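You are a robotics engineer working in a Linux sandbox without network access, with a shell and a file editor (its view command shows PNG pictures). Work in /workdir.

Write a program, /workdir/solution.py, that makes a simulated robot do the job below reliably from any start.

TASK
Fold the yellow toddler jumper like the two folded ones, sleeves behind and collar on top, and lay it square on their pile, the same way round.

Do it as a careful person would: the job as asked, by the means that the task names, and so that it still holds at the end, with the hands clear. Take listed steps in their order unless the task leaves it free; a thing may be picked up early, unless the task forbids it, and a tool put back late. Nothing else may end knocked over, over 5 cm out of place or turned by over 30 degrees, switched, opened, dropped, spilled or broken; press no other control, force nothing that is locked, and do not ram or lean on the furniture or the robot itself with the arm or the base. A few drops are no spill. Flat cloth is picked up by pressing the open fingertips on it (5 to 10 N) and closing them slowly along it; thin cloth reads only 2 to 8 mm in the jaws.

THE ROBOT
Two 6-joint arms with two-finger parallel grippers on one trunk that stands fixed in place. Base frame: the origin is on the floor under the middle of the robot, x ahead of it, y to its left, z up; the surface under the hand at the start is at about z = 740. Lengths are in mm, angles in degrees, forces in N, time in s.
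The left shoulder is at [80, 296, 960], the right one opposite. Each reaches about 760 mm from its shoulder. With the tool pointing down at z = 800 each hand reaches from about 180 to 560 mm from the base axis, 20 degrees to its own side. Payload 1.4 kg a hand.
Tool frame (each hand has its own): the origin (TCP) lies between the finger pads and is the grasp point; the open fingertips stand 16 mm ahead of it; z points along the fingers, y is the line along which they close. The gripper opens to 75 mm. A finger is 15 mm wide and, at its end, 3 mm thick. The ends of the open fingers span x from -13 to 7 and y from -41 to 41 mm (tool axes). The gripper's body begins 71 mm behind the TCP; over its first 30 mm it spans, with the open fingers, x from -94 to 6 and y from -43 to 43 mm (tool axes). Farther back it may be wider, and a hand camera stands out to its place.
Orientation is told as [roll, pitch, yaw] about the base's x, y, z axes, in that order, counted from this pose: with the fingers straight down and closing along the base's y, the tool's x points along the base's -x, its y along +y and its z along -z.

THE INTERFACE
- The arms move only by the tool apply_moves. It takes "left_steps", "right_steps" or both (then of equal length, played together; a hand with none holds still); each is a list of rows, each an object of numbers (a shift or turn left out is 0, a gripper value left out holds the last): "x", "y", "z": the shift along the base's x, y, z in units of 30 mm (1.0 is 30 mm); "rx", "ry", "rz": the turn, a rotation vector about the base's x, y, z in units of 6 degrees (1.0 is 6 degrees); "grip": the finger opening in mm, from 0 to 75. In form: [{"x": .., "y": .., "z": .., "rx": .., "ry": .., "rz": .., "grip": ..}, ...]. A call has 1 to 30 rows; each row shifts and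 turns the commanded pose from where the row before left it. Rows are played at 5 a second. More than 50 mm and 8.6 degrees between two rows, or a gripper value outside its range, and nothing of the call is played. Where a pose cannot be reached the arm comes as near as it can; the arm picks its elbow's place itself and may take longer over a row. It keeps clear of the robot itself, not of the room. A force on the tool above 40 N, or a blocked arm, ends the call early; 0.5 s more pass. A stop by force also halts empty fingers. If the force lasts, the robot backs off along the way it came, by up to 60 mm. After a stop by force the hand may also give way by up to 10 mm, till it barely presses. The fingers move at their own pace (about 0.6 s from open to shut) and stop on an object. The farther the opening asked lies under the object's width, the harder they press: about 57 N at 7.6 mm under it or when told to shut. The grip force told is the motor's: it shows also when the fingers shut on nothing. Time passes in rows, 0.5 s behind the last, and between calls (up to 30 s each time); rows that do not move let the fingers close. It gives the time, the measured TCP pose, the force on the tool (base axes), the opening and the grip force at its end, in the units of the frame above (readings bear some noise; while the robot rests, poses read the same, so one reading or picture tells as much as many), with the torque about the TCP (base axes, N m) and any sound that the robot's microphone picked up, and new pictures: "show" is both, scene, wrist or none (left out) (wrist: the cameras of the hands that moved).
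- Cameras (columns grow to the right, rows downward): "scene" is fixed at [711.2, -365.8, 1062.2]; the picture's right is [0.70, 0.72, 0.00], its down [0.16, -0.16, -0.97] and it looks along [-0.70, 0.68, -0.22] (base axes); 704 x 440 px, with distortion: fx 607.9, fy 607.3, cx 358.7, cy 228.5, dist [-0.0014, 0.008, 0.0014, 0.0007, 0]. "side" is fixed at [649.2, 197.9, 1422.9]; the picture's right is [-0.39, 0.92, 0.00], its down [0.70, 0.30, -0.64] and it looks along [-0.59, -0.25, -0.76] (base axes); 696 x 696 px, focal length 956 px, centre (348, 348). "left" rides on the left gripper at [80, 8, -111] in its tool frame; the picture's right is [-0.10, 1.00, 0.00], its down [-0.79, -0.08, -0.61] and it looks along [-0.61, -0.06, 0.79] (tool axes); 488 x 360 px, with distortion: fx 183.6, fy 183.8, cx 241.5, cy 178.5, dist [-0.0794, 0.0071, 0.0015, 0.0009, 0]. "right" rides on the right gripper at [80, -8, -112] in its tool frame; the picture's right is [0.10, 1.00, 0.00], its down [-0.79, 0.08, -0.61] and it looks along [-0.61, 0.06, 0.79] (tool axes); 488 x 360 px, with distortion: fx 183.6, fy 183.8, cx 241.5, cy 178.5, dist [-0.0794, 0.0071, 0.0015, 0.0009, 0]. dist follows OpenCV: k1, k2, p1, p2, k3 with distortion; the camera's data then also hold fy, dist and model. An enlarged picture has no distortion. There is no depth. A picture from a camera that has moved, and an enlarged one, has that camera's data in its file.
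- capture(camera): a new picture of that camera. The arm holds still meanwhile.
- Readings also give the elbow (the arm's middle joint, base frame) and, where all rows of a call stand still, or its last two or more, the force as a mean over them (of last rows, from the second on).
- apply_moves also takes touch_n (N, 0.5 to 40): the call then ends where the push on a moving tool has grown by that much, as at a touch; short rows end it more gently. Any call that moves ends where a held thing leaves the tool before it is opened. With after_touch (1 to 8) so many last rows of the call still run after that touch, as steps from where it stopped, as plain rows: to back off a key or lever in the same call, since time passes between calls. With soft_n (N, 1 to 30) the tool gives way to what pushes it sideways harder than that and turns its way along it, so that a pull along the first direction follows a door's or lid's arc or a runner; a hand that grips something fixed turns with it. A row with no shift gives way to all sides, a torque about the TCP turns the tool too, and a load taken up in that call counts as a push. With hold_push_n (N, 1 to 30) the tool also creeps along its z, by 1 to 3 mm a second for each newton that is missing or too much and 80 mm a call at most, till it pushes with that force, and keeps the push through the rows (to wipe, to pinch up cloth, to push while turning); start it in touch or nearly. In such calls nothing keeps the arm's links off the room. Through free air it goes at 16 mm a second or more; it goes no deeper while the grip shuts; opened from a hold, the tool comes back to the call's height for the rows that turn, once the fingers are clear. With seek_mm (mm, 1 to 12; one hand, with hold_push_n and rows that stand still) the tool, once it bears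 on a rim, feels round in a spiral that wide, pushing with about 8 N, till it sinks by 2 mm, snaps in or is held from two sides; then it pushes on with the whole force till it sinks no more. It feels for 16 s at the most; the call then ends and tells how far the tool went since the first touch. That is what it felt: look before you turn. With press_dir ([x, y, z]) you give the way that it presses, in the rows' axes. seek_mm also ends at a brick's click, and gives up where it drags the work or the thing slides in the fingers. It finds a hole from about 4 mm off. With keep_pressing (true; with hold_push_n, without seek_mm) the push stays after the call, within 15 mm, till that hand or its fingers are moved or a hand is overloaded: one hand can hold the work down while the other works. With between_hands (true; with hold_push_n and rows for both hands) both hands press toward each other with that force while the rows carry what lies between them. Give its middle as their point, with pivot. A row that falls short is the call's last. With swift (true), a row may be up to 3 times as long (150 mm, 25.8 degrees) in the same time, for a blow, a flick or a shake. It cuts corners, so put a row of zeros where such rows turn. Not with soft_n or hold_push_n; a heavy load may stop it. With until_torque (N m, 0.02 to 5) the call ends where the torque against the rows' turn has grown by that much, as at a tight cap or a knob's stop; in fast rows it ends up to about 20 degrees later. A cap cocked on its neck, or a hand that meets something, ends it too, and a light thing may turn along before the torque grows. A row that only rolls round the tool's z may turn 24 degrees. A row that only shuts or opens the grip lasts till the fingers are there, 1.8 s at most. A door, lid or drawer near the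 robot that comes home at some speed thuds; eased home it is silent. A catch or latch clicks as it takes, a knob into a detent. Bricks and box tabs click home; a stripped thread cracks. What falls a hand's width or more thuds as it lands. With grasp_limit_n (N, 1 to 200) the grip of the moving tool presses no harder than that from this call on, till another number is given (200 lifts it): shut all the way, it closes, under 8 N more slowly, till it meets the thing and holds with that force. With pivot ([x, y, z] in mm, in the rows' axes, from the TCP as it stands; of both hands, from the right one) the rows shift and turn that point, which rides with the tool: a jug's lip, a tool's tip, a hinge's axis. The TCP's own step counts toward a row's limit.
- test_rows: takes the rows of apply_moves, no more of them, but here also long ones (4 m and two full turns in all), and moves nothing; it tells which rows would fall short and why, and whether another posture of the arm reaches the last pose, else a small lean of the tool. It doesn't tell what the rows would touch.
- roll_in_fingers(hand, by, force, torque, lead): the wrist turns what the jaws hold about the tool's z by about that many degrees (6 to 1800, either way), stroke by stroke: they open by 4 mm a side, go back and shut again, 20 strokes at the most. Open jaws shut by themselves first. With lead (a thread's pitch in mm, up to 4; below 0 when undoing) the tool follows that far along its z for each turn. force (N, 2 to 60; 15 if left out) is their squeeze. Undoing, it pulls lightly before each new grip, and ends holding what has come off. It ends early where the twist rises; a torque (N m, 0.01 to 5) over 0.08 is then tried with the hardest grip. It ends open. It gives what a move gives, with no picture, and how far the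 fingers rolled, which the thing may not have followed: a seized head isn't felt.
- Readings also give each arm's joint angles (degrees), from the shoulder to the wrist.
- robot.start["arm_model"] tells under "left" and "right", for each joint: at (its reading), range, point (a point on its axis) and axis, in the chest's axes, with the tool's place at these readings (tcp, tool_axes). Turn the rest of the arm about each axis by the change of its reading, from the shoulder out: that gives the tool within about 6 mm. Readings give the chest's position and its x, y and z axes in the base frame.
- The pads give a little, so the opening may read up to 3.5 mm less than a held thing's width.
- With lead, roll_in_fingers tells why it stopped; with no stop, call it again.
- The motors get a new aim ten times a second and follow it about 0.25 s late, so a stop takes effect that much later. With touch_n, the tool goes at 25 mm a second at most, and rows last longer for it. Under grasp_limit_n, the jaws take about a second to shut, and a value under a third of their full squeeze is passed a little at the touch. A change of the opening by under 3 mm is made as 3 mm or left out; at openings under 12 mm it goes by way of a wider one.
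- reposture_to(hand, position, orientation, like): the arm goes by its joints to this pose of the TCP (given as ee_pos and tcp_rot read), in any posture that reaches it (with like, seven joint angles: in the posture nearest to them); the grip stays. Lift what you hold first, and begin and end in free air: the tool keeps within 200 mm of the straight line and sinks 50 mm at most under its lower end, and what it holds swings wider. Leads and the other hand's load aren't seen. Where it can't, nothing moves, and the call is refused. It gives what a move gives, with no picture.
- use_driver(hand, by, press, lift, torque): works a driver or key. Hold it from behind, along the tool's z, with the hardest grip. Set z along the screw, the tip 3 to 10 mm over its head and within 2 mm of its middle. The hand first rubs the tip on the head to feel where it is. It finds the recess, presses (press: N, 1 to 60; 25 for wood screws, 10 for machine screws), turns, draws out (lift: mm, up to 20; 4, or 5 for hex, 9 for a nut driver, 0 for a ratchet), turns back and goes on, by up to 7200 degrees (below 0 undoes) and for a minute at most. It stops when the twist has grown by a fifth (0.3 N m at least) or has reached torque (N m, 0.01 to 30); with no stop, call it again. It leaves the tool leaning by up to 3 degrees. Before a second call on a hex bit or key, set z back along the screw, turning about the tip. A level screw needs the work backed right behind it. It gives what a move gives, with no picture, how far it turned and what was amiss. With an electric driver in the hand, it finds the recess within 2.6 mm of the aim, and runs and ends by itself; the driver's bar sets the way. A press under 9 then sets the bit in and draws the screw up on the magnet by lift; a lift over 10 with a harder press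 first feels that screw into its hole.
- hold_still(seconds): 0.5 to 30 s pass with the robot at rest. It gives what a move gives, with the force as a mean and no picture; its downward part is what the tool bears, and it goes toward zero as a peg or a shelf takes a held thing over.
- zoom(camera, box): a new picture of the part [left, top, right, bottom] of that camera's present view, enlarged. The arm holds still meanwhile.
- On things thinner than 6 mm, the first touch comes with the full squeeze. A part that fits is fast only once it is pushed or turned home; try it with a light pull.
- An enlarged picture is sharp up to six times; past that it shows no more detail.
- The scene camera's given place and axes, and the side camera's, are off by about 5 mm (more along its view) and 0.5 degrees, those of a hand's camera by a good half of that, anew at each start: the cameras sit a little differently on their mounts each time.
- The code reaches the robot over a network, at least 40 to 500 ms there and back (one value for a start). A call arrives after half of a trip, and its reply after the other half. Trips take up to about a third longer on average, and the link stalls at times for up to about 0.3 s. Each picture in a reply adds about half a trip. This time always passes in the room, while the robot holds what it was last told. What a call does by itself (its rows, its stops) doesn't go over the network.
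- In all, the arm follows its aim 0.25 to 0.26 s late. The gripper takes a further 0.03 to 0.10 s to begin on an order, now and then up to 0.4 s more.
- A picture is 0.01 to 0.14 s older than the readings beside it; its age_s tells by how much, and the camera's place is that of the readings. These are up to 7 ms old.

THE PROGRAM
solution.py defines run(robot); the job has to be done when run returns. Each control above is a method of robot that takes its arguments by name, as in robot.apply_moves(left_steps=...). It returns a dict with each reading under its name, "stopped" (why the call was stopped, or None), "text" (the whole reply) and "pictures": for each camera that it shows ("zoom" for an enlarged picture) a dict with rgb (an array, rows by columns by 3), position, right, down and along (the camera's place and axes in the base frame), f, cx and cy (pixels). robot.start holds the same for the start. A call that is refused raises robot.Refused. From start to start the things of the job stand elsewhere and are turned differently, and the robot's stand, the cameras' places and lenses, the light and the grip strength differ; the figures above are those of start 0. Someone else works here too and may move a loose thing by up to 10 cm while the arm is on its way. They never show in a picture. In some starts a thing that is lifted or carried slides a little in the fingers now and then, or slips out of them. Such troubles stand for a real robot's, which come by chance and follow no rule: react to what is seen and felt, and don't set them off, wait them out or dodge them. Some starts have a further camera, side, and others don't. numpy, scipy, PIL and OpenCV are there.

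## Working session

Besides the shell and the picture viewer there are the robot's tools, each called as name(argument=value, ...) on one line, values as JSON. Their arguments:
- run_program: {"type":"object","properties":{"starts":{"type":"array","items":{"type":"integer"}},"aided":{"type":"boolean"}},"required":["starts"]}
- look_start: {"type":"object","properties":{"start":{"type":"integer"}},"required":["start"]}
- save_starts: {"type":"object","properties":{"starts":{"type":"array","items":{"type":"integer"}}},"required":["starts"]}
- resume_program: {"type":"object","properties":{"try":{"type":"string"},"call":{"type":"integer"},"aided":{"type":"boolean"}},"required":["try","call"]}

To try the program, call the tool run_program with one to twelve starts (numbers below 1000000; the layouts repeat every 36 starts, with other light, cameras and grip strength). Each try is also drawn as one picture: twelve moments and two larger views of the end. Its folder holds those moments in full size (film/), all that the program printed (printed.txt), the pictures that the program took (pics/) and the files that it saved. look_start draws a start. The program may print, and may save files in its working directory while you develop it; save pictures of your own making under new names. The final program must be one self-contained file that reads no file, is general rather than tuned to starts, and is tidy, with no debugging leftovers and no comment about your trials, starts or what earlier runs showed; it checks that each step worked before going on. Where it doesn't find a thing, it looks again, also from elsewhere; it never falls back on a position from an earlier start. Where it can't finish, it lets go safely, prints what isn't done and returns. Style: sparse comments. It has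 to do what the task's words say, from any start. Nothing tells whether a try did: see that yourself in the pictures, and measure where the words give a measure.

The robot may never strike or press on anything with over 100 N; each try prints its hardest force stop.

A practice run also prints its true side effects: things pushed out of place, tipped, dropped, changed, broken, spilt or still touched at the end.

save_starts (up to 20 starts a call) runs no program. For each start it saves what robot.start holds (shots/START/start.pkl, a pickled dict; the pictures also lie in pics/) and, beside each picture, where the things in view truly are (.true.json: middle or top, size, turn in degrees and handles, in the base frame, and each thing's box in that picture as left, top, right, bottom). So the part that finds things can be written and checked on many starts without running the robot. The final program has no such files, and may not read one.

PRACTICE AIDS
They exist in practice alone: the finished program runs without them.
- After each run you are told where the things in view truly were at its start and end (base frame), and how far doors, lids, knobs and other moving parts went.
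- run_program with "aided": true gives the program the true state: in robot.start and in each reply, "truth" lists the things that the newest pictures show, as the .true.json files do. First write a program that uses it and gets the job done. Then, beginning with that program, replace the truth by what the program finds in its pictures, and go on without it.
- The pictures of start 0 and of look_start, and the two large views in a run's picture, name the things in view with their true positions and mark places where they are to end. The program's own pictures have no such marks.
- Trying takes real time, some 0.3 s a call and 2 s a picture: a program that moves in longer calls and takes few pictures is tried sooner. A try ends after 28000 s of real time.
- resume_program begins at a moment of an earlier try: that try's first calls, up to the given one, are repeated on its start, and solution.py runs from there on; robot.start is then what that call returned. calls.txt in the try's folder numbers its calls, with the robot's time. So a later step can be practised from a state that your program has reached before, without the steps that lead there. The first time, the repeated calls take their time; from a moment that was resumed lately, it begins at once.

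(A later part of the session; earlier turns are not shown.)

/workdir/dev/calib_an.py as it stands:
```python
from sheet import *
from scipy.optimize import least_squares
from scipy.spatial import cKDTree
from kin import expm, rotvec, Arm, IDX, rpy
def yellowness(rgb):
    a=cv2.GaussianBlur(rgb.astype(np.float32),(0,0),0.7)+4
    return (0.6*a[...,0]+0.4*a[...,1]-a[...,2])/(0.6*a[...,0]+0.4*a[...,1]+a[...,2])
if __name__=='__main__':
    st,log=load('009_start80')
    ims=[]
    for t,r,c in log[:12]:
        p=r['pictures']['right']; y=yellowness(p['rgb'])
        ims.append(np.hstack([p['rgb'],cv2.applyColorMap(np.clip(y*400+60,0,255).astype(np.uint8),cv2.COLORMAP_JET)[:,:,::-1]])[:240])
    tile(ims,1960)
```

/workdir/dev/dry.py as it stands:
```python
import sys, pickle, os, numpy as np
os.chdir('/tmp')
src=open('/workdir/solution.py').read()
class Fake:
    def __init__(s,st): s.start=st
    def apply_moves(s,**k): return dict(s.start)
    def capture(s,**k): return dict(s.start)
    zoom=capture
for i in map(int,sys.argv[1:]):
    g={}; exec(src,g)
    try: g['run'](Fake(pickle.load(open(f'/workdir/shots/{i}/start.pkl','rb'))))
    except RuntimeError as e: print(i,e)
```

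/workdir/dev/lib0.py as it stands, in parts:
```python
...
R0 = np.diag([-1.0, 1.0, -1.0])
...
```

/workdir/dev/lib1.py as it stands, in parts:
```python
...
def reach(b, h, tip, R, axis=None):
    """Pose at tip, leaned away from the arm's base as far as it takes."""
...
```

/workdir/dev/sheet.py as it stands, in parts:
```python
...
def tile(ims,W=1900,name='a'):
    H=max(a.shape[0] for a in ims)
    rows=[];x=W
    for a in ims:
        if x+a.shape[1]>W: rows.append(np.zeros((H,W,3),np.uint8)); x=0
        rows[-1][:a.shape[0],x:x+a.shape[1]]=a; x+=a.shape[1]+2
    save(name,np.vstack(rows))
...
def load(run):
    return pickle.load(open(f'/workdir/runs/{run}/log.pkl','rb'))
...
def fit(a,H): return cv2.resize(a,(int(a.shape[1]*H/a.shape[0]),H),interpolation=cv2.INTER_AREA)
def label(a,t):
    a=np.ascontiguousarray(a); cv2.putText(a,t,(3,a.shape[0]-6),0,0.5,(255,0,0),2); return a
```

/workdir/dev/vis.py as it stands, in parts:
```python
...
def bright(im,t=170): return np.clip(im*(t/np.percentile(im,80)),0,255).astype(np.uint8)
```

```bash
cd /workdir/dev; cat > core_arm.py <<'E'
import numpy as np
import cv2
from scipy.spatial.transform import Rotation

SIDE = {'left': 1, 'right': -1}
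X, Y, Z = np.eye(3)
TIP = np.array([-3.0, 0.0, 16.0])                      # middle of the fingertips, tool frame
STIFFNESS = np.array([80, 80, 80, 10, 10, 10]) * 1e3   # joints, N mm per radian


def vec(*a):
    return np.array(a, float)


def unit(v):
    return v / np.linalg.norm(v)


def expm(v):
    return cv2.Rodrigues(np.asarray(v, float))[0]


def logm(R):
    return Rotation.from_matrix(R).as_rotvec()


def turn(axis, degrees):
    return expm(np.radians(degrees) * unit(np.asarray(axis, float)))


def rpy(roll, pitch, yaw):
    return turn(Z, yaw) @ turn(Y, pitch) @ turn(X, roll) @ np.diag([-1.0, 1.0, -1.0])


class Arm:
    """Kinematics of one arm. A pose is (place of the fingertips, tool axes)."""
    JOINTS = [0, 1, 3, 4, 5, 6]

    def __init__(self, model, chest):
        pick = lambda key: np.array(model[key], float)[self.JOINTS]
        self.q0, self.limits = np.radians(pick('at')), np.radians(pick('range'))
        self.points = pick('point') + chest
        self.axes = np.array([unit(a) for a in pick('axis')])
        u, _, v = np.linalg.svd(np.array(model['tool_axes']).T)
        self.R0 = u @ v
        self.tip0 = np.array(model['tcp']) + chest + self.R0 @ TIP
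        base, shoulder, elbow, bend, swing, roll = self.points
        wrist = roll + self.axes[5] * ((swing - roll) @ self.axes[5])
        self.wrist = self.R0.T @ (wrist - self.tip0)
        self.shoulder = complex(np.hypot(*(shoulder - base)[:2]), (shoulder - base)[2])
        self.links = np.linalg.norm([elbow - shoulder, bend - elbow, wrist - bend], axis=1)
        self.angles0 = self.angles(self.tip0, self.R0)
        self.signs = np.sign(self.angles(*self.forward(self.q0 + 0.01)[:2]) - self.angles0)

    def forward(self, q):
        """Pose at these joint angles, with each joint's place and axis."""
        R, t, points, axes = np.eye(3), np.zeros(3), [], []
        for p, a, dq in zip(self.points, self.axes, q - self.q0):
            points.append(R @ p + t)
            axes.append(R @ a)
            E = expm(a * dq)
            R, t = R @ E, R @ (p - E @ p) + t
        return R @ self.tip0 + t, R @ self.R0, np.array(points), np.array(axes)

    def angles(self, tip, R):
        d = tip + R @ self.wrist - self.points[0]
        out = unit(vec(d[0], d[1], 0))
        rise = np.arctan2(R[2, 2], R[:, 2] @ out)
        a, b, c = self.links
        span = complex(d @ out, d[2]) - c * np.exp(1j * rise) - self.shoulder
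        cos = (abs(span) ** 2 - a * a - b * b) / (2 * a * b)
        if abs(cos) > 1:
            return None
        elbow = np.arccos(cos)
        upper = np.angle(span) + np.arctan2(b * np.sin(elbow), a + b * cos)
        normal = np.cos(rise) * Z - np.sin(rise) * out
        return vec(np.arctan2(d[1], d[0]), upper, elbow, upper - elbow - rise,
                   np.arcsin(R[:, 2] @ vec(-out[1], out[0], 0)), np.arctan2(R[:, 1] @ normal, -R[:, 0] @ normal))

    def inverse(self, tip, R, margin=0.0):
        """Joint angles for a pose, or None if it lies out of reach."""
        angles = self.angles(tip, R)
        if angles is None:
            return None
        q = self.q0 + self.signs * (angles - self.angles0)
        inside = (q > self.limits[:, 0] + margin) & (q < self.limits[:, 1] - margin)
        return q if inside.all() else None

    def reaches(self, tip, R):
        out = unit((tip - self.points[0]) * (1, 1, 0))
        return all(self.inverse(tip + k * out, R, 0.05) is not None for k in (0, 8))

    def leaned(self, tip, R, axis=None):
        """The tool axes nearest to R, leaning away from the arm's base, that reach the tip."""
        if axis is None:
            axis = np.cross((tip - self.points[0]) * (1, 1, 0), Z)
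        for degrees in range(80):
            lean = turn(axis, degrees) @ R
            if self.reaches(tip, lean):
                return lean
        raise Failed('a place is out of reach')

    def pressing(self, tip, R, force):
        """The pose to ask for so that the soft joints press with this force at the pose given."""
        q = self.inverse(tip, R)
        _, _, points, axes = self.forward(q)
        return self.forward(q + np.cross(axes, tip - points) @ force / STIFFNESS)[:2]


class Failed(Exception):
    pass
E
cat > t2.py <<'E'
from core_arm import *
import pickle,time
for s in (0,5,17):
  st=pickle.load(open(f'../shots/{s}/start.pkl','rb'))
  print(st['chest position'],st['chest axes'])
  for h in SIDE:
    A=Arm(st['arm_model'][h],vec(*st['chest position']))
    print(A.signs,A.links,A.wrist.round(1),A.shoulder)
    rng=np.random.default_rng(0); E=[]
    for i in range(300):
        q=np.radians([rng.uniform(-80,80),rng.uniform(-10,70),rng.uniform(20,150),rng.uniform(-60,85),rng.uniform(30,150),rng.uniform(-110,110)])
        p,R=A.forward(q)[:2]; r=A.inverse(p,R)
        E.append(np.nan if r is None else np.degrees(np.abs(r-q).max()))
    E=np.array(E); print(np.isnan(E).sum(),np.nanmedian(E),np.nanpercentile(E,95))
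t=time.time()
for i in range(100): A.leaned(vec(650,0,760),rpy(0,0,0))
print((time.time()-t)*10,'ms')
E
python3 t2.py
```

```text
[0.0, 0.3, 960.0] [[1.0, -0.0004, 0.0], [0.0004, 1.0, 0.0], [0.0, 0.0, 1.0]]
[-1. -1.  1.  1.  1. -1.] [263.9913635  252.17622806  73.95080816] [ -41.     0.  -182.3] (19.96847515460307+40.89999999999998j)
2 0.01749502990721321 0.07463955991383689
[ 1. -1.  1.  1. -1.  1.] [264.0287295  252.27802124  73.90918945] [ -41.    -0.  -182.4] (19.98324298005706+40.89999999999998j)
2 0.013687021327843652 0.07536810742029018
[0.3, 0.0, 959.8] [[1.0, -0.0004, 0.0], [0.0004, 1.0, 0.0], [0.0, 0.0, 1.0]]
[-1. -1.  1.  1.  1. -1.] [263.96374751 252.2038263   73.96561786] [-4.100e+01  1.000e-01 -1.823e+02] (20.002499843769527+40.89999999999998j)
2 0.007694926201922964 0.025917183474677048
[ 1. -1.  1.  1. -1.  1.] [263.99670452 252.2753456   73.96280392] [-4.100e+01  1.000e-01 -1.823e+02] (19.9972498109115+40.89999999999998j)
2 0.0071070174244447 0.037446666733920816
[0.1, -0.0, 960.0] [[1.0, -0.0004, 0.0], [0.0004, 1.0, 0.0], [0.0, 0.0, 1.0]]
[-1. -1.  1.  1.  1. -1.] [264.00094697 252.16807887  73.91734544] [-4.110e+01 -1.000e-01 -1.824e+02] (20.047194317410106+40.89999999999998j)
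2 0.02354183403226684 0.1308242159598197
[ 1. -1.  1.  1. -1.  1.] [263.97708234 252.17045822  73.91603869] [ -40.9    0.  -182.4] (19.982242116439277+40.89999999999998j)
2 0.003709035511910657 0.019650639424064902
1.1498403549194336 ms
```

```bash
cd /workdir/dev; cat > core_rig.py <<'E'


class Stopped(Failed):
    pass


def between(a, b, k):
    return a[0] + k * (b[0] - a[0]), expm(k * logm(b[1] @ a[1].T)) @ a[1]


def apart(a, b, step, degrees):
    return max(np.linalg.norm(b[0] - a[0]) / step, np.degrees(np.linalg.norm(logm(b[1] @ a[1].T))) / degrees)


def tcp(pose):
    return pose[0] - pose[1] @ TIP, pose[1]


class Rig:
    """Turns fingertip paths into rows and keeps track of what has been commanded."""

    def __init__(self, robot):
        self.robot, self.state = robot, robot.start
        chest = np.array(robot.start['chest position'], float)
        self.arms = {h: Arm(robot.start['arm_model'][h], chest) for h in SIDE}
        self.resync()

    def pose(self, hand):
        R = rpy(*self.state[hand + '_tcp_rot'])
        return np.array(self.state[hand + '_ee_pos'], float) + R @ TIP, R

    def resync(self):
        self.aim = {h: self.pose(h) for h in SIDE}
        self.goal = dict(self.aim)

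    def play(self, frames, show=None):
        """Plays frames of ({hand: pose}, opening or None), a row each unless that is too long."""
        rows = {h: [] for h in frames[0][0]}
        for poses, grip in frames:
            count = int(max(apart(tcp(self.aim[h]), tcp(poses[h]), 48, 8.4) for h in rows)) + 1
            for h in rows:
                (p, R), (p1, R1) = tcp(self.aim[h]), tcp(poses[h])
                step = np.r_[(p1 - p) / 30, np.degrees(logm(R1 @ R.T)) / 6] / count
                row = dict(zip(('x', 'y', 'z', 'rx', 'ry', 'rz'), map(float, step)))
                rows[h] += [row if grip is None else dict(row, grip=float(grip))] * count
                self.aim[h] = poses[h]
        total = len(next(iter(rows.values())))
        for i in range(0, total, 30):
            options = {h + '_steps': r[i:i + 30] for h, r in rows.items()}
            if show and i + 30 >= total:
                options['show'] = show
            self.state = self.robot.apply_moves(**options)
            if self.state['stopped'] or 'out of reach' in self.state['text']:
                self.resync()
                raise Stopped(self.state['stopped'] or 'out of reach')

    def move(self, step=40, grip=None, show=None, lean=None, **ways):
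        """Leads each hand named through its poses, in step with the other."""
        ways = {h: w if isinstance(w, list) else [w] for h, w in ways.items()}
        frames, last = [], dict(self.goal)
        for poses in zip(*ways.values()):
            poses = dict(zip(ways, poses))
            count = int(max(apart(last[h], poses[h], step, 7.5) for h in ways)) + 1
            for i in range(1, count + 1):
                frame = {h: between(last[h], poses[h], i / count) for h in ways}
                frames.append(({h: (p, self.arms[h].leaned(p, R, lean)) for h, (p, R) in frame.items()}, grip))
            last.update(poses)
        self.play(frames, show)
        self.goal = last

    def pinch(self, spots, opening=36, force=6):
        """Presses the open fingertips on the cloth at {hand: pose} and closes them slowly."""
        def frame(lift, share):
            poses = {}
            for h, (p, R) in spots.items():
                lowest = min((R @ vec(x, 0, 0))[2] for x in (-6, 8))
                poses[h] = self.arms[h].pressing(p + (lift - lowest) * Z, R, -share * force * Z)
            return poses
        self.move(grip=opening, **{h: (p + 30 * Z, R) for h, (p, R) in spots.items()})
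        self.play([(frame(*a), opening) for a in ((15, 0), (8, 0), (3, 0), (0, 0.25), (0, 0.6), (0, 1))])
        self.play([(frame(0, 1 + 0.02 * k), opening * (1 - k)) for k in (*np.linspace(0, 1, 7)[1:], 1)])
        self.play([(frame(*a), 0) for a in ((0, 0.5), (0, 0), (8, 0), (18, 0))])
        self.goal.update({h: self.aim[h] for h in spots})
E
cat > devproxy.py <<'E'


import pickle, time
class Proxy:
    """Development only: records every call."""
    def __init__(s, robot):
        s.r, s.start, s.log, s.Refused, s.tag = robot, robot.start, [], getattr(robot, 'Refused', Exception), ''
        s.f = open('log.txt', 'w'); s.t0 = time.time(); s.rig = None
    def say(s, *a):
        print(*a, file=s.f, flush=True)
    def __getattr__(s, name):
        def call(**kw):
            res = getattr(s.r, name)(**kw)
            aim = {h: (p.copy(), R.copy()) for h, (p, R) in s.rig.aim.items()} if s.rig else None
            s.log.append((s.tag, dict(res), aim))
            s.say('#%d' % len(s.log), s.tag, name, 't=%s' % res.get('clock'), 'real %.0f' % (time.time() - s.t0), res.get('stopped') or '')
            if name == 'apply_moves':
                for h in SIDE:
                    if h + '_steps' in kw:
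                        R = rpy(*res[h + '_tcp_rot']); p = np.array(res[h + '_ee_pos']) + R @ TIP
                        s.say('   ', h[0], len(kw[h + '_steps']), 'tip', p.round(1), res[h + '_tcp_rot'], 'err', (p - aim[h][0]).round(1) if aim else '', 'F', res[h + '_ft_force'], 'w', res[h + '_grip_width'], res[h + '_grasp_force'])
                for l in res['text'].split('\n'):
                    if not l.startswith(('clock', 'left_', 'right_', 'chest', 'left joints', 'right joints', 'stopped')): s.say('    |', l[:300])
            return res
        return call
    def save(s):
        pickle.dump((s.start, s.log), open('log.pkl', 'wb'))

def variant(robot):
    xs = [383.6, 332.1, -13.4, 759.8, 563.0, 6.4, 267.7, 16.2, 169.9, 775.3, 158.9, 506.2]
    return int(np.argmin([abs(robot.start['pictures']['scene']['position'][0] - x) for x in xs]))
E
cat > e6.py <<'E'

TABLE = 740.0
OTHER = dict(left='right', right='left')
def park(h): return vec(330, SIDE[h] * 330, 915), rpy(0, 0, 0)
def both(x, y, z, pitch, yaw=0, yc=0):
    return {h: (vec(x, yc + g * y, z), rpy(0, pitch, -g * yaw)) for h, g in SIDE.items()}
def ways(*l): return {h: [d[h] for d in l] for h in l[0]}
def shot(b, tag):
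    b.robot.tag = tag
    for cam in ('scene', 'side'): b.robot.capture(camera=cam)
    b.robot.tag = ''
def survey(b, tag, x=380, yc=0):
    b.robot.tag = tag
    b.move(**both(x - 40, 130, 945, 0, 0, yc), grip=0, step=45, show='wrist')
    b.move(**both(x + 90, 130, 945, 0, 0, yc), step=45, show='wrist')
    shot(b, tag)
def let_go(b, hands, w, away):
    b.play([({h: b.aim[h] for h in hands}, w)] * 2)
    b.move(**{h: (b.goal[h][0] + away * (1, SIDE[h], 1), b.goal[h][1]) for h in hands})

def sleeve(b, h, J, kind):
    g = SIDE[h]
    P = lambda s, y, z: vec(*J(s, g * y), TABLE + z)
    s0, y0, yaw = (178, 255, 0) if kind == 'elbow' else (252, 348, -53)
    R = rpy(0, 0, g * yaw)
    b.robot.tag = 'sleeve'
    b.move(**{h: (P(s0, y0, 120), R), OTHER[h]: park(OTHER[h])}, grip=50, step=45)
    b.pinch({h: (P(s0, y0, 3), R)}, 50 if yaw else 36)
    r = y0 - 92
    arc = lambda a, k: P(s0, 92 + r * k * np.cos(np.radians(a)), 8 + r * k * np.sin(np.radians(a)))
    way = [(arc(a, k), yaw) for a, k in ((25, .96), (55, .92), (90, .9))]
    if kind != 'short':
        way += [(arc(a, k), yaw) for a, k in ((125, .94), (155, .98), (174, 1))]
    if kind == 'classic':
        way += [(P(200, -90, 110), yaw), (P(160, -10, 185), yaw / 2), (P(250, 10, 95), 0), (P(325, 25, 14), 0)]
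    if kind == 'short':
        way += [(P(170, -5, 200), yaw / 2), (P(250, 10, 95), 0), (P(325, 25, 14), 0)]
    if kind == 'zigzag':
        way += [(P(215, -70, 100), yaw), (P(252, 28, 18), yaw)]
    poses = [(p, rpy(0, 0, g * w)) for p, w in way]
    if kind in ('classic', 'zigzag'):
        b.move(**{h: poses[:6]}, step=30); poses = poses[6:]
        shot(b, 'mirror')
    b.move(**{h: poses}, step=30)
    let_go(b, [h], 40, vec(0, 0, 90))
    shot(b, 'sleeve')

def corner(b, h, J):
    g = SIDE[h]
    P = lambda s, y, z: vec(*J(s, g * y), TABLE + z)
    R = rpy(0, 0, 0)
    b.robot.tag = 'corner'
    b.move(**{h: (P(345, 126, 100), R), OTHER[h]: park(OTHER[h])}, grip=36, step=45)
    b.pinch({h: (P(345, 126, 3), R)})
    b.move(**{h: [(P(345, y, z), R) for y, z in ((90, 45), (60, 35), (42, 14))]}, step=15)
    let_go(b, [h], 25, vec(0, -10, 90))

def half(b, J):
    x0 = J(355, 0)[0]; x1 = J(28, 0)[0]; y = 62
    b.robot.tag = 'half'
    b.move(**both(x0 + 40, 110, 860, -25, yaw=70), grip=40, step=45)
    b.pinch(both(x0, y, TABLE + 5, -33, 88), 40)
    r = (x1 - x0) / 2
    way = [both(x0 + r - r * k * np.cos(np.radians(a)), y, TABLE + 10 + 20 * a / 180 + r * k * np.sin(np.radians(a)), -33 - 7 * a / 180, yaw=88 - 20 * a / 180)
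           for a, k in ((25, .95), (55, .88), (90, .88), (125, .92), (155, .97), (180, 1))]
    b.move(**ways(*way), step=25)
    let_go(b, SIDE, 30, vec(5, 25, 70))

def carry(b, edge, yc, pile, az=12, tilt=55, depth=50):
    A = b.arms['right']
    def at(x, y, z, t, w):
        R = turn(Z, az) @ turn(Y, -t) @ rpy(0, 0, -90)
        return vec(x, y, z) + w / 2 * R[:, 1] * np.sign(R[2, 1]), R
    b.robot.tag = 'carry'
    b.move(left=park('left'), right=at(edge - 40, yc, 850, tilt - 15, 75), grip=75, step=45)
    b.move(right=at(edge - 25, yc, 760, tilt, 75), show='wrist')
    F = vec(0, 0, -3)
    x = edge + depth - 25
    b.play([(dict(right=A.pressing(*at(edge - 22, yc, z, tilt, 75), F * k)), 75) for z, k in ((752, 0), (746, 0), (742, .5), (742, 1))] +
           [(dict(right=A.pressing(*at(u, yc, 742, tilt, 75), F)), 75) for u in np.linspace(edge - 22, x, 7)[1:]], show='wrist')
    shot(b, 'in')
    b.play([(dict(right=A.pressing(*at(x, yc, 742 + 4 * k, tilt, 75 * (1 - k)), F * (1 - k))), 75 * (1 - k)) for k in np.linspace(0, 1, 8)[1:]], show='wrist')
    b.goal['right'] = b.aim['right']
    shot(b, 'clamp')
    b.move(right=[at(x + 20, yc, 830, tilt, 0), at(x + 20, yc - 30, 960, tilt - 10, 0)], step=25, show='wrist')
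    shot(b, 'lift')
    xe = pile[0] - 92 + depth - 25
    b.move(right=[at(xe + 120, (yc + pile[1]) / 2, 970, tilt - 10, 0), at(xe + 110, pile[1], 960, tilt - 10, 0)], step=30, show='wrist')
    shot(b, 'above')
    b.move(right=[at(xe + 70, pile[1], 880, tilt - 5, 0), at(xe, pile[1], 800, tilt, 0)], step=15, show='wrist')
    shot(b, 'lay')
    b.play([(dict(right=at(xe, pile[1], 798, tilt, w)), w) for w in (20, 40, 55)])
    b.goal['right'] = b.aim['right']
    b.move(right=at(xe - 45, pile[1], 798, tilt, 55), step=10)
    b.robot.tag = 'end'
    b.move(right=at(xe - 50, pile[1], 890, tilt - 20, 55))
    b.move(right=(vec(pile[0] + 30, pile[1], 935), rpy(0, 0, -30)), grip=0, show='wrist')
    shot(b, 'end')

def flip(b, hf, tw, pitch=-40):
    xg = 588 + (92 - hf) * 0.38 - 12
    b.robot.tag = 'flip'
    b.move(**both(xg, hf, 800, -40, 65), grip=36, step=45)
    b.pinch(both(xg, hf, TABLE + 3, -40, 65))
    at = lambda x, z, yaw, pt: both(x, hf, z, pt, yaw)
    b.move(**ways(at(560, 830, 65 + tw * .4, -40), at(530, 950, 65 + tw, pitch), at(540, 1050, 65 + tw, pitch), at(600, 1150, 65 + tw, pitch)), step=35, lean=-Y, show='wrist')
    shot(b, 'hang')
    b.move(**ways(at(610, 1120, 65 + tw, pitch), at(590, 1090, 65 + tw, pitch), at(520, 1045, 65 + tw, pitch), at(420, 930, 65 + tw, pitch), at(330, 830, 75 + tw / 2, -33), at(260, 772, 88, -25), at(245, 752, 88, -25)), step=25, lean=-Y)
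    shot(b, 'laid')
    let_go(b, SIDE, 30, vec(-9, 0, 60))
    survey(b, 'flipped', 420)

def run(robot):
    robot = Proxy(robot)
    b = robot.rig = Rig(robot)
    v = variant(robot)
    J = lambda s, y: vec(601 - s, y)
    try:
        if v < 7:
            kind, first = [('classic', 0), ('zigzag', 0), ('short', 0), ('elbow', 0), ('classic', 1), ('zigzag', 1), ('elbow', 1)][v]
            print('variant', v, kind, first)
            if first:
                for h in SIDE: corner(b, h, J)
            for h in SIDE: sleeve(b, h, J, kind)
            survey(b, 'sleeves')
            if not first:
                for h in SIDE: corner(b, h, J)
                survey(b, 'corners')
            half(b, J)
            survey(b, 'halved', 420)
            carry(b, 405, 0, (352, -504))
        else:
            a = [(125, 10), (125, 25), (125, 40), (95, 35), (145, 35)][v - 7]
            print('variant', v, a)
            flip(b, *a)
    except Failed as e:
        import traceback; print(len(robot.log), robot.tag, e, traceback.extract_tb(e.__traceback__)[1].lineno)
    finally:
        robot.save()
E
cat core_arm.py core_rig.py devproxy.py e6.py > ../solution.py; python3 dry.py 8 44 80 116 152 188 224 260 296 332 368 404
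```

```text
variant 0 classic 0
62 carry a place is out of reach 300
variant 1 zigzag 0
62 carry a place is out of reach 300
variant 2 short 0
56 carry a place is out of reach 300
variant 3 elbow 0
56 carry a place is out of reach 300
variant 4 classic 1
58 carry a place is out of reach 300
variant 5 zigzag 1
58 carry a place is out of reach 300
variant 6 elbow 1
52 carry a place is out of reach 300
variant 7 (125, 10)
variant 8 (125, 25)
variant 9 (125, 40)
variant 10 (95, 35)
variant 11 (145, 35)
```

```bash
cd /workdir/dev; cat > t3.py <<'E'
from core_arm import *
import pickle
st=pickle.load(open('../shots/8/start.pkl','rb'))
A=Arm(st['arm_model']['right'],vec(*st['chest position']))
for az in (0,10,20,25):
  for t in (35,45,55,65):
    R=turn(Z, az) @ turn(Y, -t) @ rpy(0, 0, -90)
    print(az,t,*[(lambda q:None if q is None else np.degrees(q).round().astype(int))(A.inverse(vec(*p),R)) for p in ([385,0,770],[440,0,770],[440,-80,770],[260,-454,820],[260,-604,820],[360,-454,820])],sep='|')
E
python3 t3.py
```

```text
0|35|None|None|None|[-64   1 150  12  59  31]|[-75  28 113  29  56  19]|[-45  11 139   3  66  51]
0|45|None|None|[ 35  31 138 -28 114 117]|[-70   3 154   3  48  27]|[-78  29 116  23  46  16]|[-49  12 147 -13  58  51]
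0|55|None|None|[ 38  37 143 -49 120 114]|[-75  10 158  -7  38  24]|[-82  33 118  17  36  14]|[-52  17 153 -32  50  53]
0|65|None|[ 50  48 132 -54 134 117]|[ 40  48 146 -72 125 109]|[-80  19 160 -19  27  23]|[-84  37 120  11  26  13]|[-55  28 158 -56  42  59]
10|35|None|[ 40  35 118  -5 107 116]|[ 30  29 132 -14 101 106]|[-64   6 144  19  57  19]|[-74  32 105  38  55   7]|[-46  15 133  10  62  39]
10|45|None|[ 42  36 127 -23 112 114]|[ 31  31 140 -34 105 105]|[-70   9 146  14  46  14]|[-78  35 106  37  45   3]|[-50  16 140  -2  52  39]
10|55|[ 52  38 142 -46 123 117]|[ 44  41 133 -44 117 111]|[ 33  38 146 -57 108 103]|[-75  15 148  10  35   9]|[-81  39 106  36  35  -1]|[-54  20 145 -17  43  40]
10|65|[ 54  47 144 -69 129 112]|[ 46  49 136 -65 122 107]|[ 34  49 148 -80 112 101]|[-79  23 147   7  25   3]|[-83  45 104  38  25  -8]|[-57  27 149 -36  33  45]
20|35|[ 43  29 131 -12 103 109]|[ 37  35 120  -8 100 104]|[ 26  29 131 -15  94  95]|[-63  11 137  27  55   8]|[-73  37  97  48  55  -4]|[-47  19 127  19  58  28]
20|45|[ 45  31 139 -33 107 108]|[ 39  36 129 -28 103 103]|[ 27  32 140 -36  95  95]|[-69  15 138  25  45   2]|[-76  41  95  50  45  -9]|[-51  21 131  10  48  26]
20|55|[ 47  38 145 -55 112 106]|[ 40  41 135 -49 106 102]|[ 27  39 146 -59  96  94]|[-73  21 138  25  35  -5]|[-79  46  93  54  36 -16]|[-54  24 135   0  38  26]
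20|65|[ 48  49 147 -78 115 103]|[ 41  50 138 -71 109  99]|[ 28  50 148 -83  97  93]|[-77  30 135  29  26 -16]|[-82  53  88  62  27 -26]|[-57  30 137 -12  28  28]
25|35|[ 41  29 131 -14  99 104]|[ 36  35 119  -9  96  99]|[ 25  30 130 -15  90  90]|[-62  13 134  31  55   3]|[-72  40  92  53  55  -9]|[-47  21 123  23  57  22]
25|45|[ 43  32 139 -35 102 103]|[ 37  36 129 -29  98  98]|[ 25  32 139 -36  90  90]|[-68  18 134  31  45  -4]|[-76  44  90  56  46 -15]|[-51  23 127  16  47  20]
25|55|[ 44  38 145 -57 105 101]|[ 37  41 135 -51 100  97]|[ 25  39 145 -59  90  90]|[-72  25 133  33  36 -12]|[-79  50  86  62  37 -23]|[-54  27 129   9  36  18]
25|65|[ 45  49 148 -81 108  99]|[ 38  50 138 -72 102  96]|[ 25  50 148 -83  90  90]|[-75  33 129  39  27 -24]|[-81  58  80  73  29 -34]|[-57  32 131   1  26  18]
```

```bash
cd /workdir/dev; sed -i 's/az=12, tilt=55/az=20, tilt=55/' e6.py; cat core_arm.py core_rig.py devproxy.py e6.py > ../solution.py; python3 dry.py 8 116 188
```

```text
variant 0 classic 0
variant 3 elbow 0
variant 5 zigzag 1
```

run_program(starts=[8,44,80,116,152,188,224,260,296,332,368,404], aided=true)

```text
start 8: the program ran to its end; ended at 128 s after 65 calls; force stops 1, the hardest at 40 N; side effects: none; picture: runs/010_start8/film.png
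truly, at the start (base frame, mm): yellow toddler jumper middle [413.0, 0.0, 742.0], its own corners (two of the hem, then the upper outer ends) [[312.0, 353.0, 746.0], [312.0, -353.0, 746.0], [555.0, -165.0, 741.0], [555.0, 164.0, 741.0]], the middle of its top edge [596.0, 0.0, 742.0], 100% lying open; folded toddler jumper middle [352.0, -504.0, 778.0], turned -89.0 degrees; folded toddler jumper middle [346.0, -497.0, 753.0], turned -91.0 degrees
truly, at the end (base frame, mm): yellow toddler jumper middle [478.0, -38.0, 764.0], its own corners (two of the hem, then the upper outer ends) [[456.0, -82.0, 787.0], [442.0, -26.0, 778.0], [520.0, 0.0, 771.0], [498.0, 14.0, 765.0]], the middle of its top edge [571.0, 40.0, 742.0], 22% lying open
variant 0 classic 0
65 carry stopped in row 9 (right hand): the force on the tool passed its limit at 40 N (the readings are from after the stop); the commanded pose is now the measured one 304

start 44: the program ran to its end; ended at 110 s after 65 calls; force stops 1, the hardest at 40 N; side effects: none; picture: runs/010_start44/film.png
truly, at the start (base frame, mm): yellow toddler jumper middle [413.0, 0.0, 742.0], its own corners (two of the hem, then the upper outer ends) [[312.0, 353.0, 746.0], [312.0, -353.0, 746.0], [555.0, -164.0, 741.0], [555.0, 164.0, 741.0]], the middle of its top edge [596.0, 0.0, 742.0], 100% lying open; folded toddler jumper middle [352.0, -504.0, 778.0], turned -89.0 degrees; folded toddler jumper middle [346.0, -496.0, 753.0], turned -91.0 degrees
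truly, at the end (base frame, mm): yellow toddler jumper middle [471.0, -4.0, 765.0], its own corners (two of the hem, then the upper outer ends) [[490.0, 48.0, 761.0], [463.0, -54.0, 750.0], [490.0, -19.0, 765.0], [481.0, -1.0, 762.0]], the middle of its top edge [562.0, -4.0, 742.0], 20% lying open
variant 1 zigzag 0
65 carry stopped in row 8 (right hand): the force on the tool passed its limit at 40 N (the readings are from after the stop); the commanded pose is now the measured one 304

start 80: the program ran to its end; ended at 130 s after 59 calls; force stops 1, the hardest at 40 N; side effects: none; picture: runs/010_start80/film.png
truly, at the start (base frame, mm): yellow toddler jumper middle [413.0, 0.0, 742.0], its own corners (two of the hem, then the upper outer ends) [[312.0, 353.0, 746.0], [312.0, -353.0, 746.0], [555.0, -165.0, 741.0], [555.0, 164.0, 741.0]], the middle of its top edge [596.0, 0.0, 742.0], 100% lying open; folded toddler jumper middle [352.0, -504.0, 778.0], turned -89.0 degrees; folded toddler jumper middle [346.0, -497.0, 753.0], turned -91.0 degrees
truly, at the end (base frame, mm): yellow toddler jumper middle [485.0, -5.0, 759.0], its own corners (two of the hem, then the upper outer ends) [[492.0, 26.0, 752.0], [449.0, -23.0, 750.0], [480.0, -25.0, 745.0], [489.0, 86.0, 754.0]], the middle of its top edge [556.0, -9.0, 741.0], 22% lying open
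variant 2 short 0
59 carry stopped in row 8 (right hand): the force on the tool passed its limit at 40 N (the readings are from after the stop); the commanded pose is now the measured one 304

start 116: the program ran to its end; ended at 125 s after 59 calls; force stops 1, the hardest at 40 N; side effects: none; picture: runs/010_start116/film.png
truly, at the start (base frame, mm): yellow toddler jumper middle [413.0, 0.0, 742.0], its own corners (two of the hem, then the upper outer ends) [[312.0, 353.0, 746.0], [312.0, -353.0, 746.0], [555.0, -164.0, 741.0], [555.0, 164.0, 741.0]], the middle of its top edge [596.0, 0.0, 742.0], 100% lying open; folded toddler jumper middle [352.0, -504.0, 778.0], turned -89.0 degrees; folded toddler jumper middle [346.0, -496.0, 753.0], turned -91.0 degrees
truly, at the end (base frame, mm): yellow toddler jumper middle [477.0, -7.0, 761.0], its own corners (two of the hem, then the upper outer ends) [[459.0, 48.0, 776.0], [467.0, -50.0, 772.0], [505.0, -19.0, 759.0], [496.0, 18.0, 763.0]], the middle of its top edge [575.0, -1.0, 742.0], 21% lying open
variant 3 elbow 0
59 carry stopped in row 9 (right hand): the force on the tool passed its limit at 40 N (the readings are from after the stop); the commanded pose is now the measured one 304

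start 152: the program ran to its end; ended at 138 s after 61 calls; force stops 1, the hardest at 44 N; side effects: none; picture: runs/010_start152/film.png
truly, at the start (base frame, mm): yellow toddler jumper middle [413.0, 0.0, 742.0], its own corners (two of the hem, then the upper outer ends) [[312.0, 353.0, 746.0], [312.0, -353.0, 746.0], [555.0, -165.0, 741.0], [555.0, 164.0, 741.0]], the middle of its top edge [596.0, 0.0, 742.0], 100% lying open; folded toddler jumper middle [352.0, -504.0, 778.0], turned -89.0 degrees; folded toddler jumper middle [346.0, -497.0, 753.0], turned -91.0 degrees
truly, at the end (base frame, mm): yellow toddler jumper middle [481.0, -11.0, 764.0], its own corners (two of the hem, then the upper outer ends) [[478.0, 65.0, 745.0], [486.0, -26.0, 759.0], [508.0, 2.0, 754.0], [494.0, -5.0, 746.0]], the middle of its top edge [563.0, -9.0, 741.0], 20% lying open
variant 4 classic 1
61 carry stopped in row 9 (right hand): the force on the tool passed its limit at 44 N (the readings are from after the stop); the commanded pose is now the measured one 304

start 188: the program ran to its end; ended at 137 s after 61 calls; force stops 1, the hardest at 40 N; side effects: none; picture: runs/010_start188/film.png
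truly, at the start (base frame, mm): yellow toddler jumper middle [413.0, 0.0, 742.0], its own corners (two of the hem, then the upper outer ends) [[312.0, 353.0, 746.0], [312.0, -353.0, 746.0], [555.0, -165.0, 741.0], [555.0, 164.0, 741.0]], the middle of its top edge [596.0, 0.0, 742.0], 100% lying open; folded toddler jumper middle [352.0, -504.0, 778.0], turned -89.0 degrees; folded toddler jumper middle [346.0, -497.0, 753.0], turned -91.0 degrees
truly, at the end (base frame, mm): yellow toddler jumper middle [482.0, -12.0, 763.0], its own corners (two of the hem, then the upper outer ends) [[491.0, 33.0, 756.0], [489.0, -44.0, 762.0], [499.0, -28.0, 761.0], [470.0, -6.0, 745.0]], the middle of its top edge [553.0, -4.0, 742.0], 21% lying open
variant 5 zigzag 1
61 carry stopped in row 8 (right hand): the force on the tool passed its limit at 40 N (the readings are from after the stop); the commanded pose is now the measured one 304

start 224: the program ran to its end; ended at 114 s after 55 calls; force stops 1, the hardest at 45 N; side effects: none; picture: runs/010_start224/film.png
truly, at the start (base frame, mm): yellow toddler jumper middle [413.0, 0.0, 742.0], its own corners (two of the hem, then the upper outer ends) [[312.0, 353.0, 746.0], [312.0, -353.0, 746.0], [555.0, -165.0, 741.0], [555.0, 164.0, 741.0]], the middle of its top edge [596.0, 0.0, 742.0], 100% lying open; folded toddler jumper middle [352.0, -504.0, 778.0], turned -89.0 degrees; folded toddler jumper middle [346.0, -497.0, 753.0], turned -91.0 degrees
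truly, at the end (base frame, mm): yellow toddler jumper middle [470.0, 19.0, 758.0], its own corners (two of the hem, then the upper outer ends) [[464.0, 65.0, 772.0], [443.0, -35.0, 771.0], [527.0, -21.0, 759.0], [525.0, -18.0, 750.0]], the middle of its top edge [582.0, -35.0, 742.0], 25% lying open
variant 6 elbow 1
55 carry stopped in row 9 (right hand): the force on the tool passed its limit at 45 N (the readings are from after the stop); the commanded pose is now the measured one 304

start 260: the program ran to its end; ended at 29 s after 17 calls; force stops 0; side effects: none; picture: runs/010_start260/film.png
truly, at the start (base frame, mm): yellow toddler jumper middle [413.0, 0.0, 742.0], its own corners (two of the hem, then the upper outer ends) [[312.0, 353.0, 746.0], [312.0, -353.0, 746.0], [555.0, -165.0, 741.0], [555.0, 164.0, 741.0]], the middle of its top edge [596.0, 0.0, 742.0], 100% lying open; folded toddler jumper middle [352.0, -504.0, 778.0], turned -89.0 degrees; folded toddler jumper middle [346.0, -497.0, 753.0], turned -91.0 degrees
truly, at the end (base frame, mm): yellow toddler jumper middle [379.0, 0.0, 747.0], its own corners (two of the hem, then the upper outer ends) [[501.0, 154.0, 745.0], [521.0, -157.0, 744.0], [259.0, -158.0, 764.0], [256.0, 147.0, 749.0]], the middle of its top edge [276.0, -9.0, 746.0], 76% lying open; folded toddler jumper middle [352.0, -504.0, 778.0], turned -89.0 degrees; folded toddler jumper middle [346.0, -497.0, 753.0], turned -91.0 degrees
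variant 7 (125, 10)

start 296: the program ran to its end; ended at 26 s after 17 calls; force stops 0; side effects: none; picture: runs/010_start296/film.png
truly, at the start (base frame, mm): yellow toddler jumper middle [413.0, 0.0, 742.0], its own corners (two of the hem, then the upper outer ends) [[312.0, 353.0, 746.0], [312.0, -353.0, 746.0], [555.0, -165.0, 741.0], [555.0, 164.0, 741.0]], the middle of its top edge [596.0, 0.0, 742.0], 100% lying open; folded toddler jumper middle [352.0, -504.0, 778.0], turned -89.0 degrees; folded toddler jumper middle [346.0, -497.0, 753.0], turned -91.0 degrees
truly, at the end (base frame, mm): yellow toddler jumper middle [390.0, 5.0, 747.0], its own corners (two of the hem, then the upper outer ends) [[491.0, 141.0, 745.0], [510.0, -165.0, 744.0], [268.0, -147.0, 750.0], [255.0, 150.0, 752.0]], the middle of its top edge [211.0, 1.0, 742.0], 82% lying open; folded toddler jumper middle [352.0, -504.0, 778.0], turned -89.0 degrees; folded toddler jumper middle [346.0, -497.0, 753.0], turned -91.0 degrees
variant 8 (125, 25)

start 332: the program ran to its end; ended at 30 s after 17 calls; force stops 0; side effects: none; picture: runs/010_start332/film.png
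truly, at the start (base frame, mm): yellow toddler jumper middle [413.0, 0.0, 742.0], its own corners (two of the hem, then the upper outer ends) [[312.0, 353.0, 746.0], [312.0, -353.0, 746.0], [555.0, -165.0, 741.0], [555.0, 164.0, 741.0]], the middle of its top edge [596.0, 0.0, 742.0], 100% lying open; folded toddler jumper middle [352.0, -504.0, 778.0], turned -89.0 degrees; folded toddler jumper middle [346.0, -497.0, 753.0], turned -91.0 degrees
truly, at the end (base frame, mm): yellow toddler jumper middle [391.0, -4.0, 745.0], its own corners (two of the hem, then the upper outer ends) [[528.0, 133.0, 750.0], [513.0, -145.0, 745.0], [260.0, -153.0, 749.0], [259.0, 150.0, 756.0]], the middle of its top edge [217.0, -3.0, 742.0], 83% lying open; folded toddler jumper middle [352.0, -504.0, 778.0], turned -89.0 degrees; folded toddler jumper middle [346.0, -497.0, 753.0], turned -91.0 degrees
variant 9 (125, 40)

start 368: the program ran to its end; ended at 28 s after 17 calls; force stops 0; side effects: none; picture: runs/010_start368/film.png
truly, at the start (base frame, mm): yellow toddler jumper middle [413.0, 0.0, 742.0], its own corners (two of the hem, then the upper outer ends) [[312.0, 353.0, 746.0], [312.0, -353.0, 746.0], [555.0, -165.0, 741.0], [555.0, 164.0, 741.0]], the middle of its top edge [596.0, 0.0, 742.0], 100% lying open; folded toddler jumper middle [352.0, -504.0, 778.0], turned -89.0 degrees; folded toddler jumper middle [346.0, -497.0, 753.0], turned -91.0 degrees
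truly, at the end (base frame, mm): yellow toddler jumper middle [407.0, 4.0, 747.0], its own corners (two of the hem, then the upper outer ends) [[542.0, 133.0, 746.0], [561.0, -167.0, 743.0], [290.0, -109.0, 759.0], [277.0, 139.0, 747.0]], the middle of its top edge [218.0, 0.0, 743.0], 74% lying open; folded toddler jumper middle [352.0, -504.0, 778.0], turned -89.0 degrees; folded toddler jumper middle [346.0, -497.0, 753.0], turned -91.0 degrees
variant 10 (95, 35)

start 404: the program ran to its end; ended at 27 s after 17 calls; force stops 0; side effects: none; picture: runs/010_start404/film.png
truly, at the start (base frame, mm): yellow toddler jumper middle [413.0, 0.0, 742.0], its own corners (two of the hem, then the upper outer ends) [[312.0, 353.0, 746.0], [312.0, -353.0, 746.0], [555.0, -165.0, 741.0], [555.0, 164.0, 741.0]], the middle of its top edge [596.0, 0.0, 742.0], 100% lying open; folded toddler jumper middle [352.0, -504.0, 778.0], turned -89.0 degrees; folded toddler jumper middle [346.0, -497.0, 753.0], turned -91.0 degrees
truly, at the end (base frame, mm): yellow toddler jumper middle [374.0, 0.0, 747.0], its own corners (two of the hem, then the upper outer ends) [[485.0, 182.0, 746.0], [497.0, -160.0, 746.0], [247.0, -158.0, 746.0], [254.0, 152.0, 755.0]], the middle of its top edge [259.0, -11.0, 758.0], 81% lying open; folded toddler jumper middle [352.0, -504.0, 778.0], turned -89.0 degrees; folded toddler jumper middle [346.0, -497.0, 753.0], turned -91.0 degrees
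variant 11 (145, 35)
```

```bash
cd /workdir/dev; cat > tops.py <<'E'
import sys,glob,os
from sheet import *
from calib2 import *
E
sed -n 1,60p calib2.py; tail -30 ../runs/010_start8/log.txt | cut -c1-250
```

```text
from calib_an import *
from scipy import ndimage as ndi
def finger_mask(hand,shape):
    m=np.zeros(shape,np.uint8)
    polys=[[(190,144),(199,150),(200,360),(80,360),(90,235),(120,205),(160,175)],[(286,152),(278,160),(276,360),(380,360),(370,235),(330,195),(300,165)]]
    for p in polys:
        p=np.array(p)
        if hand=='left': p[:,0]=478-p[:,0]
        cv2.fillPoly(m,[p],1)
    m[232:,90:380]=1
    return m
def edge_rays(pic,hand):
    rgb=pic['rgb']; y=yellowness(rgb)
    m=(y>0.3).astype(np.uint8)
    n,lab,stt,_=cv2.connectedComponentsWithStats(m); m=np.isin(lab,[i for i in range(1,n) if stt[i,4]>300])
    m=ndi.binary_fill_holes(m).astype(np.uint8)
    a=cv2.GaussianBlur(rgb.astype(np.float32),(0,0),0.7)
    lin=0.6*a[...,0]+0.4*a[...,1]-a[...,2]
    lum=a.mean(2); ref=np.median(lum[:200][m[:200]==0])
    bad=cv2.dilate(finger_mask(hand,m.shape)|((a[...,2]<0.45*ref)&(cv2.dilate(m,np.ones((7,7)))==0)).astype(np.uint8),np.ones((9,9)))
    bad[:3]=1;bad[-3:]=1;bad[:,:3]=1;bad[:,-3:]=1
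    pts=np.vstack([c[:,0] for c in cv2.findContours(m,cv2.RETR_EXTERNAL,cv2.CHAIN_APPROX_NONE)[0]])[::2]
    pts=pts[bad[pts[:,1],pts[:,0]]==0].astype(float)
    sm=cv2.GaussianBlur(m.astype(np.float32),(0,0),2); gy,gx=np.gradient(sm)
    i=pts.astype(int); nrm=-np.c_[gx[i[:,1],i[:,0]],gy[i[:,1],i[:,0]]]; nrm/=np.linalg.norm(nrm,axis=1)[:,None]+1e-9
    t=np.linspace(-4,4,17); S=pts[:,None]+t[None,:,None]*nrm[:,None]
    prof=ndi.map_coordinates(lin,[S[...,1],S[...,0]],order=1,mode='nearest')
    hi=prof[:,:2].mean(1);lo=prof[:,-2:].mean(1)
    f=np.clip((prof-lo[:,None])/(hi-lo+1e-6)[:,None],0,1); off=np.trapezoid(f,t,axis=1)-4
    pts=pts+off[:,None]*nrm
    K=np.array([[pic['f'],0,pic['cx']],[0,pic['fy'],pic['cy']],[0,0,1]])
    u=cv2.undistortPointsIter(pts[:,None],K,pic['dist'],None,None,(3,30,1e-6))[:,0]
    return np.c_[u,np.ones(len(u))]
def cam(pic):
    u,_,v=np.linalg.svd(np.c_[pic['right'],pic['down'],pic['along']]); return pic['position'].astype(float),u@v
def ground(p,R,rays,z=743):
    d=rays@R.T; t=(z-p[2])/d[:,2]; return p[:2]+t[:,None]*d[:,:2],t
if __name__=='__main__':
    views=[]
    for s in [8,44,80,116,152,188]:
        st,log=load(f'009_start{s}')
        for k,r in enumerate([st]+[l[1] for l in log[:12]]):
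            for h in ('left','right'):
                pic=r['pictures'][h]; p,R=cam(pic)
                views.append(dict(s=s,h=h,k=k,p=p,R=R,rays=edge_rays(pic,h),q=np.radians(np.array(r[h+'_joint angles'])[IDX]),tcp=np.array(r[h+'_ee_pos']),Rt=rpy(*r[h+'_tcp_rot']),d=np.zeros(6),pic=pic))
    xr=(150,700);yr=(-450,450)
    def pose(v,d): return v['p']+d[:3],expm(np.radians(d[3:]))@v['R']
    for it in range(5):
        acc=0;cnt=0
        for v in views:
            p,R=pose(v,v['d']); pic=dict(v['pic'],position=p,right=R[:,0],down=R[:,1],along=R[:,2])
            a=cv2.GaussianBlur(pic['rgb'].astype(np.float32),(0,0),0.7); y=yellowness(pic['rgb']); m=ndi.binary_fill_holes(y>0.3)
            ok=1-cv2.dilate(finger_mask(v['h'],m.shape),np.ones((7,7)))
            o=ortho(dict(pic,rgb=np.dstack([m*ok,ok]).astype(np.float32)),743,xr,yr) if it in(0,) else None
            if o is not None: acc=acc+o[...,0];cnt=cnt+o[...,1]
        if it==0:
            T=acc/np.maximum(cnt,1); T=(T+T[:,::-1])/2>0.5
            sdf=cv2.GaussianBlur((ndi.distance_transform_edt(~T)-ndi.distance_transform_edt(T)).astype(np.float32),(0,0),1)
        S=lambda g: ndi.map_coordinates(sdf,[xr[1]-g[:,0],yr[1]-g[:,1]],order=1,mode='nearest')
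        num=np.zeros_like(sdf);den=np.zeros_like(sdf)
    l 7 tip [244.1  71.3 746.4] [-0.1, -30.9, -87.4] err [11.7 -9.8  9.8] F [0.4, 0.1, 4.6] w 0.0 33.4
    r 7 tip [247.2 -63.9 749.9] [-0.2, -32.8, 87.9] err [14.8 17.1 13.2] F [-0.2, 0.0, 7.8] w 7.6 8.8
#55 half apply_moves t=107.5 real 1061 
    l 4 tip [245.8  64.6 766.9] [0.2, -32.8, -88.0] err [-0.1  2.6 -0.5] F [0.5, -0.3, -0.3] w 0.0 32.9
    r 4 tip [247.2 -62.5 768.3] [-0.1, -33.0, 87.8] err [ 1.2 -0.5  0.9] F [0.1, 0.5, -0.6] w 7.2 7.4
#56 half apply_moves t=112.6 real 1098 
    l 22 tip [572.   60.2 773.6] [-0.1, -39.9, -68.3] err [-1.  -1.8  3.6] F [-1.3, 0.2, 1.0] w 0.0 32.8
    r 22 tip [570.7 -62.  771.4] [0.2, -39.9, 68.4] err [-2.3  0.   1.4] F [-1.0, -0.3, 0.7] w 7.2 7.0
#57 half apply_moves t=113.9 real 1108 
    l 2 tip [572.1  59.9 773.6] [-0.2, -39.9, -68.1] err [-0.9 -2.1  3.6] F [-0.6, -0.8, 0.7] w 29.9 0.1
    r 2 tip [571.  -61.8 772.1] [0.2, -40.0, 68.4] err [-2.   0.2  2.1] F [-0.9, -0.7, 0.1] w 30.2 0.1
#58 half apply_moves t=115.1 real 1115 
    l 2 tip [576.8  88.3 836.3] [-0.3, -39.5, -67.5] err [-1.2  1.3 -3.7] F [-0.3, -0.4, -0.2] w 29.9 0.1
    r 2 tip [576.1 -87.5 836. ] [0.5, -39.5, 67.6] err [-1.9 -0.5 -4. ] F [-3.0, -0.2, 0.2] w 30.2 0.2
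#59 halved apply_moves t=118.2 real 1122 
    l 11 tip [378.8 132.7 943.9] [0.1, 0.6, 0.0] err [-1.2  2.7 -1.1] F [-0.9, 0.7, -1.2] w 0.0 42.5
    r 11 tip [ 381.  -132.8  940.5] [-0.3, 0.4, -0.3] err [ 1.  -2.8 -4.5] F [-1.8, -0.4, -1.2] w 0.0 40.8
#60 halved apply_moves t=119.8 real 1124 
    l 3 tip [512.4 129.8 951.1] [-4.9, -12.7, 0.9] err [ 2.4 -0.2  6.1] F [-3.5, 1.4, -0.6] w 0.0 42.4
    r 3 tip [ 512.5 -131.7  944.3] [4.5, -12.5, -0.7] err [ 2.5 -1.7 -0.7] F [-2.8, -0.8, -1.7] w 0.0 41.3
#61 halved capture t=None real 1125 
#62 halved capture t=None real 1126 
#63 carry apply_moves t=123.8 real 1128 
    l 11 tip [329.7 328.2 914.6] [0.1, 0.3, 0.3] err [-0.3 -1.8 -0.4] F [1.2, -0.6, 1.7] w 74.5 0.0
    r 11 tip [392.    9.2 872.9] [39.5, 0.0, -70.0] err [-0.  -0.7 -1.3] F [-1.0, -1.2, 0.1] w 74.9 0.0
#64 carry apply_moves t=125.1 real 1132 
    r 3 tip [404.7   6.4 793.1] [55.0, 0.2, -70.4] err [ 4.5 -1.   2.4] F [-0.2, -0.8, 1.2] w 74.9 0.1
#65 carry apply_moves t=127.6 real 1138 stopped in row 9 (right hand): the force on the tool passed its limit at 40 N (the readings are from after the stop); the commanded pose is now the measured one
    r 10 tip [411.    8.  779.7] [54.7, 0.9, -68.1] err [-24.7  12.1  32.2] F [1.1, 0.3, 0.1] w 74.9 0.1
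    | stops so far: 1, the hardest at 40 N
```

```bash
cd /workdir/dev; cat > look.py <<'E'
import sys
from sheet import *
def get(run,tag,cams):
    return [(i,cam,r['pictures'][cam]) for i,(t,r,c) in enumerate(load(run)[1],1) if t==tag for cam in cams if cam in r.get('pictures',{})]
if __name__=='__main__':
    n,starts,tags,cams,H=sys.argv[1],sys.argv[2].split(','),sys.argv[3].split(','),sys.argv[4].split(','),int(sys.argv[5])
    ims=[]
    for s in starts:
        log=load(f'{n}_start{s}')[1]
        for i,(t,r,c) in enumerate(log,1):
            if t in tags:
                for cam in cams:
                    if cam in r.get('pictures',{}):
                        a=bright(r['pictures'][cam]['rgb'],150)
                        if cam in('left','right'): a=a[::-1,::-1]
                        ims.append(label(fit(a,H),f'{s} #{i} {t} {cam[:2]}'))
    tile(ims,int(sys.argv[6]) if len(sys.argv)>6 else 1960)
E
python3 look.py 010 8,44,80,116 sleeves left,right 360
```

```text
(no output)
```

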